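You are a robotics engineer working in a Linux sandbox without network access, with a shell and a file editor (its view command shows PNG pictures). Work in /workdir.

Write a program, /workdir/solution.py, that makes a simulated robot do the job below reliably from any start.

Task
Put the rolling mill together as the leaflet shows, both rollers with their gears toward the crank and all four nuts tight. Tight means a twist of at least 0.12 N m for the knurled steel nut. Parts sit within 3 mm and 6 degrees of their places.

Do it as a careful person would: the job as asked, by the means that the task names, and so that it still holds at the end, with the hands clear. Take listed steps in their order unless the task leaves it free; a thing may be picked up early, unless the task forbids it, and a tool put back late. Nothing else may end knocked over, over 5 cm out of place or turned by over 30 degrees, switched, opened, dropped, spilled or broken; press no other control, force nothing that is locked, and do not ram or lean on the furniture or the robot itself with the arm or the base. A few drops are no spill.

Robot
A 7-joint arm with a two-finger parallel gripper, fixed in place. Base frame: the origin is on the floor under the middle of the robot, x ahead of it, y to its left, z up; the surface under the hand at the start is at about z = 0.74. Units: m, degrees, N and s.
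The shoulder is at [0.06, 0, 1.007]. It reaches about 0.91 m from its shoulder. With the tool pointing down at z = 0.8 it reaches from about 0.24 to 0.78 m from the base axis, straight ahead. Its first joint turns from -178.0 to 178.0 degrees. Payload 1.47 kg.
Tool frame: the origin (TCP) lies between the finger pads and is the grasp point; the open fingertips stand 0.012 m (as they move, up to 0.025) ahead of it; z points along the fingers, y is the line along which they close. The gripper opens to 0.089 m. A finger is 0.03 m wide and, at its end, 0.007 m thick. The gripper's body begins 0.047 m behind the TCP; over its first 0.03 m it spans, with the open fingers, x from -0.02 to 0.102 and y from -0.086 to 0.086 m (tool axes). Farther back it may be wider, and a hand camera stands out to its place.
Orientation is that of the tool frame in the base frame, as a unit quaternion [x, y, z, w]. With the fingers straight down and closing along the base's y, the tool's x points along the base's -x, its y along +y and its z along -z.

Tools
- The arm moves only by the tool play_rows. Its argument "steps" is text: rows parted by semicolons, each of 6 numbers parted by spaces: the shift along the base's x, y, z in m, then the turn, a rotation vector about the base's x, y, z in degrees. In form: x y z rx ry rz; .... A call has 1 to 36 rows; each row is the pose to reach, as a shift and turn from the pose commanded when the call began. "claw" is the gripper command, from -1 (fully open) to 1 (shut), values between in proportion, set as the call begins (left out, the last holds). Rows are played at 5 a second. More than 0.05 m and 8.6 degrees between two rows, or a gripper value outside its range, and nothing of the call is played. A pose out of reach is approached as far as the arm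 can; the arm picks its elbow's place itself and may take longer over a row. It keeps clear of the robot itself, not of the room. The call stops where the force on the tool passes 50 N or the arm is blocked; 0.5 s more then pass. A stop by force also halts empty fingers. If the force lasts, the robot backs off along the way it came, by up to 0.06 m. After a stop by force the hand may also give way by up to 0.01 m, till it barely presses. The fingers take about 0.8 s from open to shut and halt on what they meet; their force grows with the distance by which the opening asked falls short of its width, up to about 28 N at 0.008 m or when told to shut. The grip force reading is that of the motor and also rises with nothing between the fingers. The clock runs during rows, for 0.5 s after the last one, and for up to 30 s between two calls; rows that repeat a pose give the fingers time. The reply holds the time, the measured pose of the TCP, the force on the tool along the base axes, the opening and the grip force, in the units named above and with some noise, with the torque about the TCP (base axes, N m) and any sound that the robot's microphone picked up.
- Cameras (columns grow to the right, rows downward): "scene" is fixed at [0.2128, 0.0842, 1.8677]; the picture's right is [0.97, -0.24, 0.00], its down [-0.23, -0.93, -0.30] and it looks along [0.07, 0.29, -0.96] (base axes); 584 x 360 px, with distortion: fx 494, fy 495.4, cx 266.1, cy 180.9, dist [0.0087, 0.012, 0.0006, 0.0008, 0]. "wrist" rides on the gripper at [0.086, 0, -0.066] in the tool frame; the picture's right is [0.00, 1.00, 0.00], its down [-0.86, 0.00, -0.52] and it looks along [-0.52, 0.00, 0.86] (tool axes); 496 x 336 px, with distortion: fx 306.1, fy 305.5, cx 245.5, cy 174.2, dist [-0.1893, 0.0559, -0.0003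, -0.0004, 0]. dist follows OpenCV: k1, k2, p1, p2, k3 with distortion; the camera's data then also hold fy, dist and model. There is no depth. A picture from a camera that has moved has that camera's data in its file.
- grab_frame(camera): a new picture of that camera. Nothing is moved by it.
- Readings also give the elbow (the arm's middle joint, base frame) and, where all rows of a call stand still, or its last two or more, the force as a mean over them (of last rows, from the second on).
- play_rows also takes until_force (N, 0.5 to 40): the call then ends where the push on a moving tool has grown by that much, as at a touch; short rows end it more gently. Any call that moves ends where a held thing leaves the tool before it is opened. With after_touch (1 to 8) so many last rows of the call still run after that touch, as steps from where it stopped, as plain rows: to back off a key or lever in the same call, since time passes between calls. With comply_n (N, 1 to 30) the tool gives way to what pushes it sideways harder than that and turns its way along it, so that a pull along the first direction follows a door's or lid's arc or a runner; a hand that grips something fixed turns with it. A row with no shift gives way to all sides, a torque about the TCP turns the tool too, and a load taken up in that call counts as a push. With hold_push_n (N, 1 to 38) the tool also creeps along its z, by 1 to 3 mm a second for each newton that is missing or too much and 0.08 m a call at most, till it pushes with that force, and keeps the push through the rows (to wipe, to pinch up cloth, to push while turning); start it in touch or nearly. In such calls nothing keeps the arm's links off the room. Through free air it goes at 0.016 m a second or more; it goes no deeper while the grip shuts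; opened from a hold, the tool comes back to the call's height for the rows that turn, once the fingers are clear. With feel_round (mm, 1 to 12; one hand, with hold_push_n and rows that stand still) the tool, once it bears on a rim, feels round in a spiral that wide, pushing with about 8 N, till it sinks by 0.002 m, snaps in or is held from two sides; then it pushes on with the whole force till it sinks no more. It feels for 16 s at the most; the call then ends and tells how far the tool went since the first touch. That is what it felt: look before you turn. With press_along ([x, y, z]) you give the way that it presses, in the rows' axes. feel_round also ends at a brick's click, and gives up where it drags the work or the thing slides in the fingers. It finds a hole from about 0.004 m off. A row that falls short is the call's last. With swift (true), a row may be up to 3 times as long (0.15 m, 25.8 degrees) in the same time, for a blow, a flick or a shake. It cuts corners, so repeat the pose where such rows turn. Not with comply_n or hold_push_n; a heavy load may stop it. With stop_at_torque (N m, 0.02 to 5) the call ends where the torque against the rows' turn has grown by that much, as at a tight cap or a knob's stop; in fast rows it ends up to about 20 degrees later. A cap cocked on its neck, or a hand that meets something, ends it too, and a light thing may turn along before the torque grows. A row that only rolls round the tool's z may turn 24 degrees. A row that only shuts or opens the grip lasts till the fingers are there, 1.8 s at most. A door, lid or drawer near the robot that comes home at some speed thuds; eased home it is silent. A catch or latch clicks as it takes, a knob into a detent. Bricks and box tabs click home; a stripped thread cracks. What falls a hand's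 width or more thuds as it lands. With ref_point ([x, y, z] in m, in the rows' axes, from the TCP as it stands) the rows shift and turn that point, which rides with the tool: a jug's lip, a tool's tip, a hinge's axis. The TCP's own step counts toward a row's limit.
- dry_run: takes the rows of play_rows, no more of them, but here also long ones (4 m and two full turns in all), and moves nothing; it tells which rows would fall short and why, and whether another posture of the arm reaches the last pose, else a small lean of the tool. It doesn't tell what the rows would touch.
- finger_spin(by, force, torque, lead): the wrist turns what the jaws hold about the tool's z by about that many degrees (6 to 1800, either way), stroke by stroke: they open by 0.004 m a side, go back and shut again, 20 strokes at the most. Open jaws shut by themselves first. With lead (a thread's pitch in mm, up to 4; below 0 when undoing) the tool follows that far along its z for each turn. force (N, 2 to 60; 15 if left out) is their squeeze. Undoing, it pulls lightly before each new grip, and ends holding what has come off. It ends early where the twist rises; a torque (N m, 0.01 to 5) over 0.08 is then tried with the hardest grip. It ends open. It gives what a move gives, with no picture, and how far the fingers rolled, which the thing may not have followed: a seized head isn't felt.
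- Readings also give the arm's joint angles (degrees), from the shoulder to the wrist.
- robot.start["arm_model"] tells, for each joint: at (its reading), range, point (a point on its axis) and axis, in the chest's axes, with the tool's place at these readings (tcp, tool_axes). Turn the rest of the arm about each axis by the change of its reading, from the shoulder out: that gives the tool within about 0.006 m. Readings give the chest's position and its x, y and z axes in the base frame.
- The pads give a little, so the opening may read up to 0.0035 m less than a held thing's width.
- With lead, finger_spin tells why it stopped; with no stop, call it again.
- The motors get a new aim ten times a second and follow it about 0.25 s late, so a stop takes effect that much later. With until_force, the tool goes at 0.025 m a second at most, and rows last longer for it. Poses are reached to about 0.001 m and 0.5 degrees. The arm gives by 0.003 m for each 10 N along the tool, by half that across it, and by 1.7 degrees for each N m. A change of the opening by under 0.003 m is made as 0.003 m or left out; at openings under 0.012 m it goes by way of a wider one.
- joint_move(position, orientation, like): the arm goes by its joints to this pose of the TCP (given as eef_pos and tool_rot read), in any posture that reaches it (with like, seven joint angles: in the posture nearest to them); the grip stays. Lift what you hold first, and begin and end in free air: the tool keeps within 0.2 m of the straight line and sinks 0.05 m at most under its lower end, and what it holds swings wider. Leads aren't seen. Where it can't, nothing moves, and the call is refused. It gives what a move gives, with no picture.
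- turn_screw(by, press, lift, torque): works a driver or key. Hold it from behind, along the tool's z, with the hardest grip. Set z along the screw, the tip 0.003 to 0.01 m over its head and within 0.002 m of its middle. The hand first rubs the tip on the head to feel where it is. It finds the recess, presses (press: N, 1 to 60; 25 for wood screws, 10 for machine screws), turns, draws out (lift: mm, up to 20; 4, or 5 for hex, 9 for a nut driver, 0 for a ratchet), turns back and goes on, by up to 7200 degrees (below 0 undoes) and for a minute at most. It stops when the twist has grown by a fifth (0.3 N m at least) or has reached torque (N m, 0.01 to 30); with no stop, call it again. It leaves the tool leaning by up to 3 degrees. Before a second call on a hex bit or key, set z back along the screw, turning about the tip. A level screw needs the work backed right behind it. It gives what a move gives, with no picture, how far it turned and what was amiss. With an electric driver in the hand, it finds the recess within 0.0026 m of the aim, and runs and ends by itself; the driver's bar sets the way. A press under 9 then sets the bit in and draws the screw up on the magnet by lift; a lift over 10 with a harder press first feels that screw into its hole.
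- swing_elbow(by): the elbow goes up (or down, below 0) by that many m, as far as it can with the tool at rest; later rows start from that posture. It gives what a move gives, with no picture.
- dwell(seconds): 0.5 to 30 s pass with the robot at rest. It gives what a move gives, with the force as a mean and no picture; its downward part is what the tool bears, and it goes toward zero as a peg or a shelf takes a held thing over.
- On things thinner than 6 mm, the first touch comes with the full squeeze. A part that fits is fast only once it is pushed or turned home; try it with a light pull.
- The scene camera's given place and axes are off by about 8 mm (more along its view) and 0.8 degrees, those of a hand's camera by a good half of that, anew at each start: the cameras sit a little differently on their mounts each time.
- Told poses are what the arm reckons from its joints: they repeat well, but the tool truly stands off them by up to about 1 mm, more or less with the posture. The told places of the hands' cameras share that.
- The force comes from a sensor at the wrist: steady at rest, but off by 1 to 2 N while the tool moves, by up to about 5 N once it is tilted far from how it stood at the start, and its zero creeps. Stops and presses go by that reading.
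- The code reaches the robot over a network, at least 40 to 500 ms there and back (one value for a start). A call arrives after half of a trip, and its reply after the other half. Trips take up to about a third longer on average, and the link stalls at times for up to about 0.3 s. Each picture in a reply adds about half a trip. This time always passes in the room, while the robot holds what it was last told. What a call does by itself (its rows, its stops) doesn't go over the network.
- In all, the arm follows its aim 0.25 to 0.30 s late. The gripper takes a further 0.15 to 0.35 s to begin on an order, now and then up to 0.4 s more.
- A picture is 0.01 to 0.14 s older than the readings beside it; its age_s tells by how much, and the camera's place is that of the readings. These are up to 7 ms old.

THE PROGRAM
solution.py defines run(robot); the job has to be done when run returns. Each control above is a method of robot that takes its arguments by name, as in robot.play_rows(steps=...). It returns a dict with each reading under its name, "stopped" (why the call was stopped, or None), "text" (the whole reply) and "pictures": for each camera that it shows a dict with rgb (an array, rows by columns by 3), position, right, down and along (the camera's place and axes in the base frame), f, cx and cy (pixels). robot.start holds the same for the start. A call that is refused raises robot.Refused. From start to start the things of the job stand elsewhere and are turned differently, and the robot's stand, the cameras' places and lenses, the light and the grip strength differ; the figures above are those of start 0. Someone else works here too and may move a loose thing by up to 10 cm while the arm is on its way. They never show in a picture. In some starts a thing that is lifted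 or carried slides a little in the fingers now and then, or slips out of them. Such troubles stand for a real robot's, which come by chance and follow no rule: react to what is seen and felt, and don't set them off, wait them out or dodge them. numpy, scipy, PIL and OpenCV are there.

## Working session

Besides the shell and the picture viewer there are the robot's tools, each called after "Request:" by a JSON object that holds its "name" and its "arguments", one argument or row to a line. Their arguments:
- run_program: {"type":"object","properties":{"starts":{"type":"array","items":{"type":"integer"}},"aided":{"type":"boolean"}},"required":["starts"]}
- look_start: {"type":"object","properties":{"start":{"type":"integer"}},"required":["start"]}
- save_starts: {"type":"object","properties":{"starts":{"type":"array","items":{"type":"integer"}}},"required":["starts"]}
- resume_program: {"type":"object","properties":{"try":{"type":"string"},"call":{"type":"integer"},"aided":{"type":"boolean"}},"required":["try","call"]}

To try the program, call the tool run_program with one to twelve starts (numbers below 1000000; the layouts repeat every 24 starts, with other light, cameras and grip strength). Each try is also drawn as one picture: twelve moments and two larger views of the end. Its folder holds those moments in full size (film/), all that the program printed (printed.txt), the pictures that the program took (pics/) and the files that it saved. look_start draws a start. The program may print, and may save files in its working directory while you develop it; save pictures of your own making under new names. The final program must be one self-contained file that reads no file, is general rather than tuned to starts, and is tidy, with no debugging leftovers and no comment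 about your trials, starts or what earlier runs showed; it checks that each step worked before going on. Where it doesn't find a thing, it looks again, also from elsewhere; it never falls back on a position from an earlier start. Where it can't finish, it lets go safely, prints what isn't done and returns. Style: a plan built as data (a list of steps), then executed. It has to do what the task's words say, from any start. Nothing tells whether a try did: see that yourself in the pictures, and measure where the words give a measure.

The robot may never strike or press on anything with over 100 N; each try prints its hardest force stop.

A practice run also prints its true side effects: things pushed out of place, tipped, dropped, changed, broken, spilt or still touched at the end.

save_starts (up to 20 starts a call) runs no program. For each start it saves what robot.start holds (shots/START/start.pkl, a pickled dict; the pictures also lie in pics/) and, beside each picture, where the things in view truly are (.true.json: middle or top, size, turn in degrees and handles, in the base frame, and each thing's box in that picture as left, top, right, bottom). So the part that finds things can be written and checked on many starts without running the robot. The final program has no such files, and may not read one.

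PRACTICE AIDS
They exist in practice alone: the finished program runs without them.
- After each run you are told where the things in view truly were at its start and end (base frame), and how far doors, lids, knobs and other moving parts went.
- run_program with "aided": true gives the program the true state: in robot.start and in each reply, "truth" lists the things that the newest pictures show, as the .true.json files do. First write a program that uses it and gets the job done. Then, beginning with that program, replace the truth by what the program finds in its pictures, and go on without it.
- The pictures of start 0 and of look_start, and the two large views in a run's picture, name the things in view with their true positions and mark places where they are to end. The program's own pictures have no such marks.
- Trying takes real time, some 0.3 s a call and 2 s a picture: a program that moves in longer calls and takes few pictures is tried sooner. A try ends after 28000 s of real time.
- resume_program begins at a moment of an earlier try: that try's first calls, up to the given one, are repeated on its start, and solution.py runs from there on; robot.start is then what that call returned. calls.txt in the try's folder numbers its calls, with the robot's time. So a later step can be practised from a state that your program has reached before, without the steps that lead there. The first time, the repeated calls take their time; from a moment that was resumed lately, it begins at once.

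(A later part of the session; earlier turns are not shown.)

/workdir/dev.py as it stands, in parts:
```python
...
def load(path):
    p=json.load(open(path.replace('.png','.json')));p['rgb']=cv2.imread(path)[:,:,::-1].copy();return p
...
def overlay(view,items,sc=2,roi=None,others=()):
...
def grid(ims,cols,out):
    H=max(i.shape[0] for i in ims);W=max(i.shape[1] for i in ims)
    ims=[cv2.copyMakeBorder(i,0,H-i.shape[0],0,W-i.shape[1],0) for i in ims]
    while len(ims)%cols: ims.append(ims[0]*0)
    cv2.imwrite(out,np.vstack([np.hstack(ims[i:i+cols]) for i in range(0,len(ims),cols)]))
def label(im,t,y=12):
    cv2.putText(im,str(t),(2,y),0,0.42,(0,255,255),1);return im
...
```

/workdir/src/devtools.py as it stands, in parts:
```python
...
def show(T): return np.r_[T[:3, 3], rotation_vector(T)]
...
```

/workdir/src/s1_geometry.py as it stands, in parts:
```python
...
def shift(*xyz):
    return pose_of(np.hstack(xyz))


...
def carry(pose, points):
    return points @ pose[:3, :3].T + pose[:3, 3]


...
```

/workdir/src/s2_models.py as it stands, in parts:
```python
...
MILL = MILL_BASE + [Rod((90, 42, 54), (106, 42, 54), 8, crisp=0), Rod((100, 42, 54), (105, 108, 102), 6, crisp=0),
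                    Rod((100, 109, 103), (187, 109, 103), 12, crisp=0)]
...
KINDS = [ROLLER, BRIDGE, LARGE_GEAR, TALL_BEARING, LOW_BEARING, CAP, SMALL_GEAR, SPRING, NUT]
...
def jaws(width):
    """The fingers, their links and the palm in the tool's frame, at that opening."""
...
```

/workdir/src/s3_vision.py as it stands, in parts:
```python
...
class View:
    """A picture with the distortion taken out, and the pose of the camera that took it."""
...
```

```bash
cd /workdir && cat runs/010_start0/log.txt | cut -c1-170 | sed -n '1,6p;24,90p'; cat > dv.py <<'E'
"""dv.py run out cols name-substring... : overlays of logged views"""
from dev import *
def records(run):
    out=[];f=open(run+'/views.pkl','rb')
    while True:
        try: out.append(pickle.load(f))
        except EOFError: return out
def rebuild(run,r):
    name,num,pose,tool,width,wood,items,st=r
    fs={int(os.path.basename(f)[:-10].split('_')[0]):f for f in glob.glob(run+'/pics/*_wrist.png')}
    v=View(load(fs[min(fs,key=lambda k:abs(k-num))]),wood=wood);v.pose=pose;v.hand=(jaws(round(width)),tool)
    return v,[(KINDS[k[0]].shape if k else MILL,T) for k,T in items]
if __name__=='__main__':
    run=sys.argv[1];ims=[]
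    for r in records(run):
        if any(a in r[0] for a in sys.argv[4:]):
            v,items=rebuild(run,r);ims.append(label(overlay(v,items,1.5 if int(sys.argv[3])<3 else 1,others=[v.hand]),r[0]))
    grid(ims,int(sys.argv[3]),sys.argv[2])
E
ls runs/010_start0/pics | tail -5
```

```text
== step 0 find the mill call 0 clock 0.0 real 0
spot_mill 0.7372069358825684
travel 0 J [ 46.1 -15.6   0.7 140.3   0.4  24.5  -0.3] dJ 1 err [ 0.39 -0.12 -0.01 -0.04 -0.15  0.14]
spot_mill 0.8510042428970337
travel 0 J [  50.     4.3    0.5  111.8   -0.3   63.9 -129.5] dJ 0 err [ 0.31  0.04 -0.61  0.23 -0.23  0.08]
travel 0 J [ 49.9  11.7  -1.8 106.    0.6  62.1 -87.6] dJ 2 err [ 0.06 -0.02 -0.26 -0.06  0.15 -0.13]
travel 0 J [ 83.2 -23.    1.  148.2 -34.   34.6  63.8] dJ 1 err [ 0.7  -0.59  0.2   0.    0.04  0.05]
mill [414.95 386.35 739.41   0.     0.   -44.96] share 0.84 views 10 mount [ 0.08  2.49 -6.57  0.09 -0.07  0.1 ]
parts [2, 1, 1, 2, 2, 2, 2, 4, 4]
== step 2 fit a tall bearing call 42 clock 56.6 real 41
travel 0 J [ 85.6 -17.8   1.7 153.1   1.1  13.6  -0.4] dJ 2 err [ 0.42 -1.25  0.45 -0.06  0.1   0.03]
tall bearing at [-303. -161.   13.] direct w20/28 lean 0/0
travel 0 J [ 86.    4.9   0.9 115.5  -0.1  59.7 -15.8] dJ 1 err [ 0.35  0.49 -0.2   0.    0.   -0.17]
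 low look [-3.87  7.01  0.  ] score 0.00
   pic dbg_02_001_low
travel 0 J [ 85.9 -18.    1.2 153.3   0.8  13.5  -0.4] dJ 1 err [-0.43 -0.37  0.14  0.05  0.2  -0.03]
travel 0 J [ 95.1 -19.9   2.  154.7   0.7  14.1   0.1] dJ 2 err [ 0.34 -0.76 -0.12 -0.24  0.06  0.24]
tall bearing at [-354. -228.   13.] direct w20/28 lean 0/0
travel 0 J [ 98.3   3.   -1.6 117.8   0.1  58.9 -37.1] dJ 2 err [ 0.02  0.73 -0.3  -0.17  0.2  -0.11]
 low look [0.27 0.33 0.  ] score 0.93
   pic dbg_02_002_low
 gripped w 19.9 F [ 0.77 -0.84  1.53] in hand [-0.01  0.    0.96] share 0.49 free [-0.01  0.69 -0.09]
   pic dbg_02_003_grip
travel 0 J [ 51.1  12.3   1.2 105.9  -0.3  61.8   7.7] dJ 1 err [-0.39  1.08  0.1   0.    0.    0.37]
 over: w 19.9 slid [-0.42 -0.    0.73] turn -0.7 share 0.37
 mill seen [0.34 0.11] share 0.76
   pic dbg_02_004_over
  lower free h 99.1 entry 106 F [-1.3  2.1 -0.2] off [-0.12 -0.16]
      ! 78 play_rows stopped in row 5: the force on the tool changed by as much as was asked; the commanded pose now lies on the row's line, as far along as the tool got 
  lower touch h 91.8 entry 106 F [-0.8  0.3  0.9] off [0.28 0.54]
      ! 80 play_rows stopped in row 4: the force on the tool changed by as much as was asked; the commanded pose now lies on the row's line, as far along as the tool got 
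  lower touch h 91.8 entry 106 F [-0.5  0.4  1. ] off [0.18 0.44]
      ! 82 play_rows stopped in row 3: the force on the tool changed by as much as was asked; the commanded pose now lies on the row's line, as far along as the tool got 
  lower touch h 91.8 entry 106 F [0.2 0.5 0.3] off [-0.62 -0.66]
      ! 84 play_rows stopped in row 21: the force on the tool changed by as much as was asked; the commanded pose now lies on the row's line, as far along as the tool got
  lower touch h 24.5 entry 106 F [-0.7 -0.4  0.4] off [-0.42  0.74]
      ! 86 play_rows stopped in row 3: the force on the tool changed by as much as was asked; the commanded pose now lies on the row's line, as far along as the tool got 
  lower touch h 24.7 entry 106 F [-0.8 -0.1  0.9] off [-0.32  0.34]
      ! 88 play_rows stopped in row 4: the force on the tool changed by as much as was asked; the commanded pose now lies on the row's line, as far along as the tool got 
  lower touch h 24.4 entry 106 F [-0.6 -0.5  0.9] off [-0.12  0.04]
      ! 90 play_rows stopped in row 3: the force on the tool changed by as much as was asked; the commanded pose now lies on the row's line, as far along as the tool got 
  lower touch h 24.5 entry 106 F [-0.3  0.1  0. ] off [0.28 0.84]
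      ! 92 play_rows stopped in row 4: the force on the tool changed by as much as was asked; the commanded pose now lies on the row's line, as far along as the tool got 
  lower touch h 24.5 entry 106 F [-1.6  0.3  1.7] off [-0.32  0.24]
      ! 94 play_rows stopped in row 4: the force on the tool changed by as much as was asked; the commanded pose now lies on the row's line, as far along as the tool got 
  lower touch h 23.8 entry 106 F [-0.6  2.9 -0.8] off [-0.32  0.14]
      ! 96 play_rows stopped in row 4: the force on the tool changed by as much as was asked; the commanded pose now lies on the row's line, as far along as the tool got 
  lower touch h 24.7 entry 106 F [-0.1  0.4  0.6] off [0.08 0.74]
      ! 98 play_rows stopped in row 3: the force on the tool changed by as much as was asked; the commanded pose now lies on the row's line, as far along as the tool got 
  lower touch h 24.7 entry 106 F [-0.9 -0.4  0.6] off [-0.22  0.44]
      ! 100 play_rows stopped in row 4: the force on the tool changed by as much as was asked; the commanded pose now lies on the row's line, as far along as the tool got
  lower touch h 24.5 entry 106 F [-0.9 -1.   1.7] off [-0.52  1.14]
      ! 102 play_rows stopped in row 4: the force on the tool changed by as much as was asked; the commanded pose now lies on the row's line, as far along as the tool got
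  lower touch h 24.4 entry 106 F [0.2 0.6 0.6] off [-0.32  0.64]
      ! 104 play_rows stopped in row 4: the force on the tool changed by as much as was asked; the commanded pose now lies on the row's line, as far along as the tool got
  lower touch h 24.8 entry 106 F [-0.3  1.1  0.3] off [-0.22  0.44]
      ! 106 play_rows stopped in row 4: the force on the tool changed by as much as was asked; the commanded pose now lies on the row's line, as far along as the tool got
  lower touch h 24.6 entry 106 F [-0.4 -0.6  1.3] off [-0.82  0.94]
      ! 108 play_rows stopped in row 4: the force on the tool changed by as much as was asked; the commanded pose now lies on the row's line, as far along as the tool got
  lower touch h 24.6 entry 106 F [-0.6 -0.1  1.6] off [-0.32  0.54]
      ! 110 play_rows stopped in row 3: the force on the tool changed by as much as was asked; the commanded pose now lies on the row's line, as far along as the tool got
  lower touch h 24.8 entry 106 F [-0.7 -0.8  1.3] off [0.08 0.74]
      ! 112 play_rows stopped in row 4: the force on the tool changed by as much as was asked; the commanded pose now lies on the row's line, as far along as the tool got
  lower touch h 24.5 entry 106 F [-1.  -1.   1.3] off [-0.12  0.84]
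      ! 114 play_rows stopped in row 4: the force on the tool changed by as much as was asked; the commanded pose now lies on the row's line, as far along as the tool got
  lower touch h 24.6 entry 106 F [1.6 1.8 0.4] off [-0.32  1.34]
      ! 116 play_rows stopped in row 4: the force on the tool changed by as much as was asked; the commanded pose now lies on the row's line, as far along as the tool got
  lower touch h 24.8 entry 106 F [-0.2 -0.1  1.8] off [-0.22  0.64]
      ! 118 play_rows stopped in row 4: the force on the tool changed by as much as was asked; the commanded pose now lies on the row's line, as far along as the tool got
  lower touch h 24.9 entry 106 F [-0.2  1.4  0.7] off [0.28 0.84]
      ! 120 play_rows stopped in row 4: the force on the tool changed by as much as was asked; the commanded pose now lies on the row's line, as far along as the tool got
  lower touch h 24.5 entry 106 F [-0.2 -0.5  2.7] off [-0.12  0.44]
      ! 122 play_rows stopped in row 4: the force on the tool changed by as much as was asked; the commanded pose now lies on the row's line, as far along as the tool got
341_wrist.png
343_wrist.json
343_wrist.png
346_wrist.json
346_wrist.png
```

```bash
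cd /workdir && cat runs/010_start0/calls.txt | sed -n '40,80p' | tr '\n' ';'; ls runs/010_start0/pics/*wrist.png | tr '\n' ' ' | sed 's#runs/010_start0/pics/##g;s/_wrist.png//g'; grep -v '  !' runs/010_start0/log.txt | grep -n -v 'lower touch h 2[456]' | sed -n '48,90p' | cut -c1-170
```

```text
40 54.1 s grab_frame;41 56.6 s joint_move;42 56.8 s grab_frame;43 77.1 s joint_move;44 77.3 s grab_frame;45 83.6 s play_rows;46 85.0 s joint_move;47 86.4 s joint_move;48 88.5 s play_rows;49 88.7 s grab_frame;50 90.3 s play_rows;51 92.4 s play_rows;52 94.3 s play_rows;53 95.6 s joint_move;54 97.0 s joint_move;55 97.2 s grab_frame;56 99.7 s joint_move;57 99.8 s grab_frame;58 102.4 s play_rows;59 103.8 s joint_move;60 105.3 s joint_move;61 107.5 s play_rows;62 107.7 s grab_frame;63 110.6 s play_rows;64 113.0 s play_rows;65 114.8 s play_rows;66 115.7 s play_rows;67 115.9 s grab_frame;68 117.8 s play_rows;69 120.2 s play_rows;70 121.6 s joint_move;71 123.2 s joint_move;72 123.5 s grab_frame;73 125.2 s play_rows;74 126.4 s play_rows;75 127.5 s play_rows;76 128.7 s play_rows;77 131.6 s play_rows;78 133.4 s play_rows;79 134.7 s play_rows;80 136.3 s play_rows;000 004 007 009 011 014 016 019 021 023 026 028 030 034 037 039 041 044 048 050 053 059 067 070 076 082 088 190 195 201 205 301 303 305 308 310 312 314 316 320 322 324 327 329 333 335 337 339 341 343 346 48:  lower touch h 91.8 entry 106 F [0.2 0.5 0.3] off [-0.62 -0.66]
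54:  lower touch h 23.8 entry 106 F [-0.6  2.9 -0.8] off [-0.32  0.14]
85:travel 0 J [ 90.3 -11.7   2.2 147.1   1.5  13.6  -1. ] dJ 2 err [-0.28 -1.45 -0.46  0.18 -0.08 -0.06]
86:tall bearing at [-358. -171.   13.] direct w20/28 lean 0/0
87:travel 0 J [ 89.3  10.4   3.2 108.4  -0.6  61.  -12.7] dJ 3 err [ 0.15 -0.15 -0.6   0.07  0.09 -0.13]
88: low look [0.4  0.15 0.  ] score 0.93
89:   pic dbg_02_005_low
90: gripped w 19.9 F [ 0.17 -0.49  0.39] in hand [ 0.36 -0.   -0.03] share 0.32 free [0.34 0.68 0.04]
91:   pic dbg_02_006_grip
92:travel 0 J [ 51.4  12.6   1.1 105.6  -0.3  61.9   7.7] dJ 1 err [ 0.6  -1.04  0.3   0.04 -0.11  0.12]
93: over: w 19.9 slid [-0.48  0.    0.67] turn -0.7 share 0.37
94: mill seen [0.12 0.16] share 0.72
95:   pic dbg_02_007_over
96:  lower touch h 98.5 entry 106 F [-0.4  1.1  0.3] off [-0.46 -0.09]
97:  lower free h 98.5 entry 106 F [0.1 0.6 0.2] off [-0.06  0.21]
98:  lower touch h 91.6 entry 106 F [0.  0.3 1. ] off [0.34 0.41]
99:  lower touch h 91.0 entry 106 F [0.5 0.2 0.2] off [0.14 0.31]
100:  lower touch h 90.4 entry 106 F [-0.4  0.5  0.5] off [0.04 0.31]
101:  lower touch h 91.7 entry 106 F [-0.9  0.7  0.7] off [0.24 0.21]
102:  lower touch h 91.9 entry 106 F [-1.3  1.7  0.8] off [-0.26  0.01]
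103:  lower touch h 91.5 entry 106 F [-1.4  0.7  0.9] off [ 0.04 -0.09]
104:  lower touch h 91.2 entry 106 F [-0.5  0.2  1.4] off [0.24 0.31]
105:  lower touch h 91.1 entry 106 F [-0.6  0.1  0.9] off [0.14 0.11]
106:  lower touch h 91.3 entry 106 F [ 0.  -0.1  1.4] off [0.14 0.11]
109:  lower touch h 27.0 entry 106 F [-0.7  0.3  1.1] off [-0.06  0.31]
136:travel 0 J [ 27.6 -22.3  -0.2 143.4  36.   59.  -99.7] dJ 0 err [-0.08  0.48 -0.22  0.13 -0.16  0.01]
137:travel 0 J [ 12.  -29.2  -0.1 153.6  31.2  32.8 -56.4] dJ 0 err [-0.18  0.82 -0.41 -0.01 -0.01 -0.11]
138:travel 0 J [ -7.7   1.5  -3.  122.1  37.5  44.2 -80.1] dJ 3 err [ 0.62 -1.62  0.21 -0.04 -0.11  0.14]
139:travel 0 J [  7.4  32.4  -0.6  81.6  27.7  44.2 -54.4] dJ 1 err [-1.2   0.31 -0.75  0.1  -0.06  0.03]
140:travel 0 J [ 24.8  12.3   1.3 112.8  20.6  26.7 -34.9] dJ 1 err [-0.78  0.16 -0.87 -0.36  0.02  0.17]
141:travel 0 J [ 44.3   6.9   3.  121.3  -4.1  20.9   5.5] dJ 3 err [ 0.14  0.56  0.62 -0.04  0.   -0.01]
142:travel 0 J [ 67.4  15.7   1.  107.8 -24.8  30.2  42.1] dJ 1 err [ 0.1   0.71  0.68 -0.11 -0.17  0.01]
143:travel 0 J [ 85.8  39.2   0.8  70.5 -27.2  49.3  55.1] dJ 1 err [ 0.19  0.51 -0.21  0.17 -0.05 -0.22]
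144:travel 0 J [100.2   8.8   4.2 112.8 -37.4  48.1  82. ] dJ 4 err [ 0.38 -0.07  0.29 -0.15 -0.21 -0.26]
145:travel 0 J [ 81.2 -23.    2.9 148.3 -33.2  34.1  63.5] dJ 3 err [ 0.74  0.37  0.24 -0.01  0.16  0.11]
146:travel 0 J [ 64.6 -23.7  -1.4 151.1 -24.3  24.9  37.8] dJ 2 err [ 0.01 -0.41 -0.11 -0.25 -0.08 -0.07]
147:travel 0 J [ 32.4 -26.2  -0.3 153.8  17.6  23.  -27.2] dJ 0 err [-0.04 -0.47 -0.14  0.24  0.14  0.18]
148:travel 0 J [  4.2  -5.1  -0.2 131.   35.9  35.4 -67.4] dJ 0 err [-0.39  0.83 -0.1   0.28 -0.13 -0.03]
149:travel 0 J [ 15.8  31.3   2.6  84.5  20.2  37.9 -40.3] dJ 3 err [-0.53  0.22 -0.32 -0.04 -0.11  0.14]
150:travel 0 J [ 36.2  18.3   0.7 105.6   8.9  25.5 -15.2] dJ 1 err [-0.21  0.15 -0.71 -0.19  0.06 -0.05]
151:travel 0 J [ 56.4  19.6   0.  103.6 -13.1  26.8  21.5] dJ 0 err [-0.31  0.86  0.28 -0.08  0.11 -0.02]
152:travel 0 J [ 75.9  35.1  -1.1  78.3 -22.1  41.4  43.6] dJ 1 err [-0.21  0.6   0.11 -0.04  0.   -0.01]
153:travel 0 J [82.5 45.7  0.8 69.1 -1.7 25.4  1.1] dJ 2 err [-0.04  0.97 -0.61 -0.27 -0.13 -0.11]
```

View /workdir/runs/010_start0/film.png

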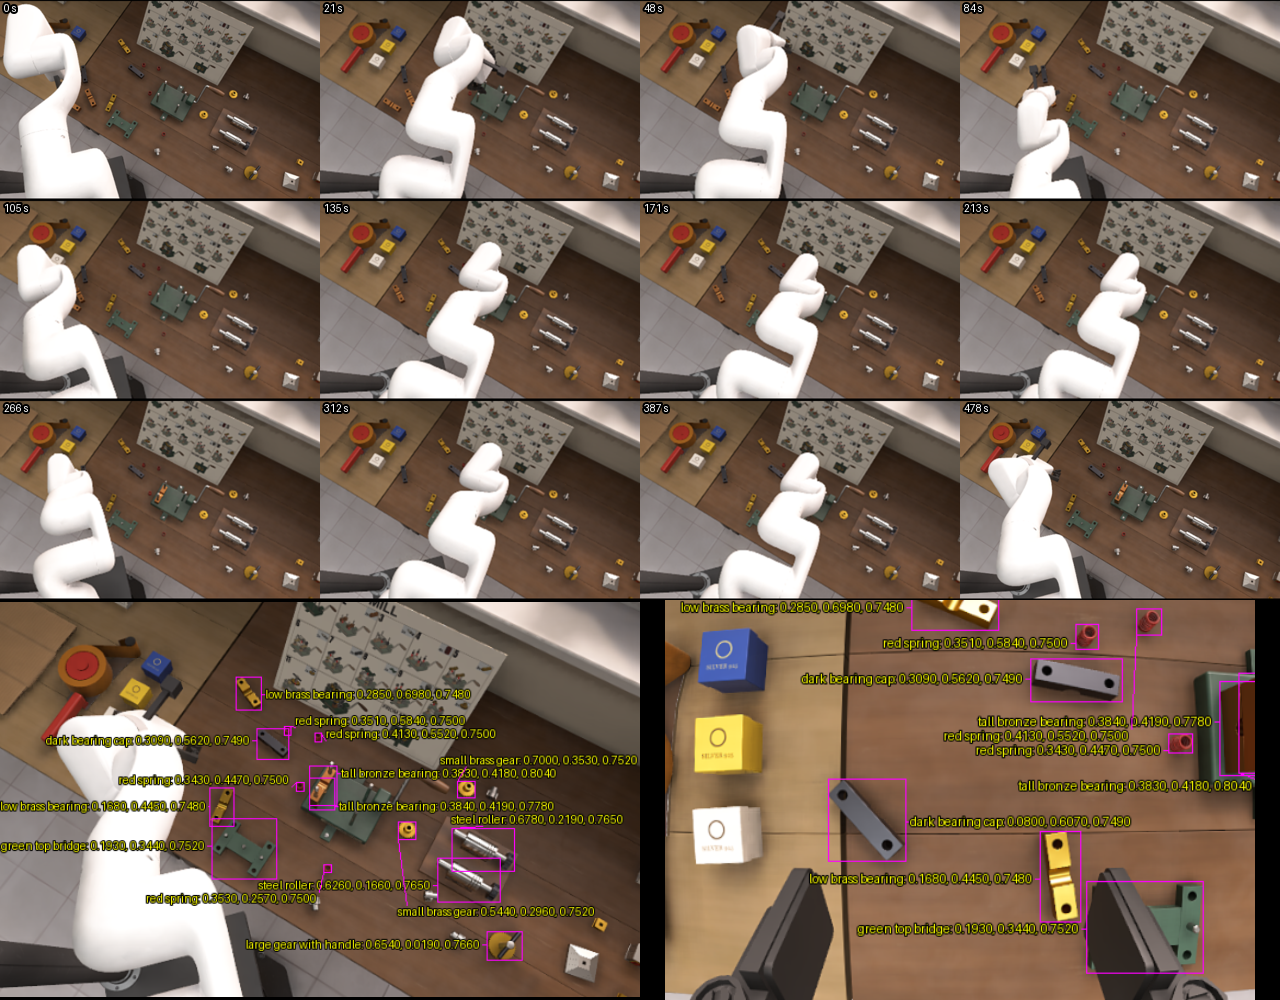

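```bash
cd /workdir && python - <<'E'
from dv import *
for r in records('runs/010_start0'):
    if 'over' in r[0]:
        st=r[-1];L=st['load'][1];M=st['mill'];print(r[0],show(L))
        for h in (91.8,24.6,0):
            tool=M@shift(-45,0,24+h)@inv(L)
            print(h,carry(inv(tool)@M,np.array([(-45,30,130),(-45,-30,130),(45,30,130.)])).round(1).tolist())
E
grep -v '  !' runs/010_start0/log.txt | sed -n '109,112p' | cut -c1-170; cat runs/010_start0/pics/088_wrist.json | head -c 600
```

```text
dbg_02_004_over [ -0.01   0.    34.95 127.28 127.28  -0.  ]
91.8 [[30.0, 0.0, 20.8], [-30.0, 0.0, 20.8], [30.0, 90.0, 20.8]]
24.6 [[30.0, 0.0, -46.4], [-30.0, 0.0, -46.4], [30.0, 90.0, -46.4]]
0 [[30.0, 0.0, -71.0], [-30.0, 0.0, -71.0], [30.0, 90.0, -71.0]]
dbg_02_007_over [  0.36  -0.    33.96 127.28 127.28  -0.  ]
91.8 [[30.4, -0.0, 19.8], [-29.6, -0.0, 19.8], [30.4, 90.0, 19.8]]
24.6 [[30.4, -0.0, -47.4], [-29.6, -0.0, -47.4], [30.4, 90.0, -47.4]]
0 [[30.4, -0.0, -72.0], [-29.6, -0.0, -72.0], [30.4, 90.0, -72.0]]
  lower touch h 27.0 entry 106 F [-0.7  0.3  1.1] off [-0.06  0.31]
  lower touch h 26.9 entry 106 F [-0.6  0.4  1. ] off [0.04 0.71]
  lower touch h 26.6 entry 106 F [-0.4  2.1  0.6] off [-0.46  0.11]
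  lower touch h 26.6 entry 106 F [-1.2  0.6  1.5] off [-0.16  0.41]
{"position": [0.4452, 0.4785, 1.0071], "right": [0.7056, -0.7086, 0.0002], "down": [-0.6057, -0.603, 0.5192], "along": [-0.3677, -0.3665, -0.8546], "f": 306.1, "cx": 245.5, "cy": 174.2, "fy": 305.5, "dist": [-0.1893, 0.0559, -0.0003, -0.0004, 0], "model": "radial", "age_s": 0.019}
```

```bash
cd /workdir && cat > exp1.py <<'E'
import numpy as np
def run(robot):
    np.set_printoptions(precision=2,suppress=True,linewidth=200)
    r=robot.joint_move(position=[0.40,0.40,0.95],orientation=[0.924,0.383,0,0],like=[50,5,0,110,0,60,5])
    print(r['eef_pos'],r['joint angles'],r['tool_rot'])
    p0=np.array([400,400,950.]);c=np.zeros(3)
    def mv(d,n=1,hold=1,**k):
        nonlocal c
        d=np.array(d,float);rows=[d*(i+1)/n for i in range(n)];rows+=[rows[-1]]*hold
        r=robot.play_rows(steps=';'.join('%.5f %.5f %.5f 0 0 0'%tuple(x/1000) for x in rows),**k);c=c+d
        return (np.array(r['eef_pos'])*1000-p0-c).round(1).tolist()
    print('still',[mv((0,0,0)) for i in range(5)])
    print('still long',[mv((0,0,0),hold=10) for i in range(3)])
    print('x+',[mv((.3,0,0)) for i in range(6)])
    print('x-',[mv((-.3,0,0)) for i in range(6)])
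    print('y+',[mv((0,.3,0)) for i in range(6)])
    print('y-',[mv((0,-.3,0)) for i in range(6)])
    print('z- slow',[mv((0,0,-5),5) for i in range(6)])
    print('z+ slow',[mv((0,0,5),5) for i in range(6)])
    print('z- uf',[mv((0,0,-5),5,0,until_force=5) for i in range(6)])
    print('z+ fast',[mv((0,0,12),3) for i in range(3)])
    print('z- fast',[mv((0,0,-12),3) for i in range(3)])
    print('big',[mv(d,2) for d in [(20,0,0),(-20,0,0),(0,20,0),(0,-20,0),(0,0,20),(0,0,-20)]])
E
cp exp1.py solution.py
```

```text
(no output)
```

Request:
{"name": "run_program", "arguments": {
  "starts": [0]
}}

```text
start 0: the program ran to its end; ended at 97 s after 63 calls; force stops 0; side effects: none; picture: runs/011_start0/film.png
truly, at the start (base frame, m): tall bronze bearing middle [0.004, 0.476, 0.753], turned 43.0 degrees; low brass bearing middle [0.285, 0.698, 0.748], turned -160.0 degrees; dark bearing cap middle [0.08, 0.607, 0.749], turned -3.0 degrees; tall bronze bearing middle [0.087, 0.487, 0.753], turned 13.0 degrees; low brass bearing middle [0.168, 0.445, 0.748], turned -36.0 degrees; dark bearing cap middle [0.309, 0.562, 0.749], turned -144.0 degrees; steel roller middle [0.626, 0.166, 0.765], turned 43.0 degrees; steel roller middle [0.678, 0.219, 0.765], turned 43.0 degrees; red spring middle [0.413, 0.552, 0.75], turned 142.0 degrees; red spring middle [0.351, 0.584, 0.75], turned -27.0 degrees; red spring middle [0.343, 0.447, 0.75], turned 171.0 degrees; red spring middle [0.353, 0.257, 0.75], turned 60.0 degrees; green top bridge middle [0.193, 0.344, 0.752], turned 133.0 degrees; small brass gear middle [0.7, 0.353, 0.752], turned -141.0 degrees; small brass gear middle [0.544, 0.296, 0.752], turned 156.0 degrees; large gear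 with handle middle [0.654, 0.019, 0.766], turned -149.0 degrees
truly, at the end (base frame, m): tall bronze bearing middle [0.004, 0.476, 0.753], turned 43.0 degrees; low brass bearing middle [0.285, 0.698, 0.748], turned -160.0 degrees; dark bearing cap middle [0.08, 0.607, 0.749], turned -3.0 degrees; tall bronze bearing middle [0.087, 0.487, 0.753], turned 13.0 degrees; low brass bearing middle [0.168, 0.445, 0.748], turned -36.0 degrees; dark bearing cap middle [0.309, 0.562, 0.749], turned -144.0 degrees; steel roller middle [0.626, 0.166, 0.765], turned 43.0 degrees; steel roller middle [0.678, 0.219, 0.765], turned 43.0 degrees; red spring middle [0.351, 0.584, 0.75], turned -27.0 degrees; red spring middle [0.343, 0.447, 0.75], turned 171.0 degrees; red spring middle [0.353, 0.257, 0.75], turned 60.0 degrees; green top bridge middle [0.193, 0.344, 0.752], turned 133.0 degrees; small brass gear middle [0.7, 0.353, 0.752], turned -141.0 degrees; small brass gear middle [0.544, 0.296, 0.752], turned 156.0 degrees; large gear with handle middle [0.654, 0.019, 0.766], turned -149.0 degrees; knurled steel nut middle [0.308, 0.193, 0.75], turned -99.0 degrees
[0.4003, 0.4003, 0.9496] [48.7, 11.4, 1.0, 105.7, -0.3, 63.0, 4.8] [0.924, 0.383, 0.0, 0.001]
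still [[0.6, 0.4, 0.0], [0.6, 0.4, 0.0], [0.6, 0.5, 0.0], [0.6, 0.5, 0.0], [0.6, 0.5, 0.0]]
still long [[0.6, 0.5, 0.0], [0.6, 0.4, 0.0], [0.6, 0.5, 0.0]]
x+ [[0.3, 0.5, 0.0], [0.0, 0.5, 0.0], [-0.3, 0.5, 0.0], [0.2, 0.1, -0.1], [-0.2, 0.1, -0.1], [-0.5, 0.1, -0.1]]
x- [[-0.2, 0.1, -0.1], [0.1, 0.1, -0.1], [0.4, 0.1, -0.1], [0.0, 0.2, 0.1], [0.3, 0.2, 0.1], [0.6, 0.2, 0.1]]
y+ [[0.6, -0.1, 0.1], [0.6, -0.4, 0.1], [-0.4, -0.3, 0.1], [-0.2, 0.4, 0.1], [-0.2, 0.0, 0.1], [-0.2, -0.3, 0.1]]
y- [[-0.2, 0.0, 0.1], [-0.2, 0.3, 0.1], [-0.2, 0.6, 0.1], [-0.5, -0.3, -0.1], [-0.6, 0.0, -0.1], [-0.6, 0.3, -0.1]]
z- slow [[0.2, 0.3, 0.3], [0.3, 0.1, 0.0], [-0.1, 0.0, -0.5], [0.3, 0.1, 0.3], [0.4, 0.3, -0.5], [0.0, 0.2, 0.3]]
z+ slow [[0.0, 0.2, -0.1], [0.1, -0.2, 0.4], [-0.4, -0.1, -0.3], [0.1, 0.3, 0.4], [0.0, -0.2, -0.2], [0.1, -0.3, 0.0]]
z- uf [[-0.1, -0.1, 0.0], [0.2, 0.0, -0.4], [0.0, -0.2, 0.1], [0.1, 0.1, 0.1], [0.3, 0.4, -0.1], [0.3, 0.1, 0.1]]
z+ fast [[0.4, -0.1, 0.3], [0.4, -0.2, -0.1], [0.2, 0.6, -0.3]]
z- fast [[0.1, 0.0, 0.3], [0.2, -0.2, -0.7], [-0.4, -0.1, -0.1]]
big [[-0.3, -0.1, 0.0], [0.0, 0.0, -0.2], [-0.6, 0.5, -0.1], [0.0, -0.3, 0.2], [-0.2, 0.0, 0.1], [-0.2, -0.1, -0.1]]
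```

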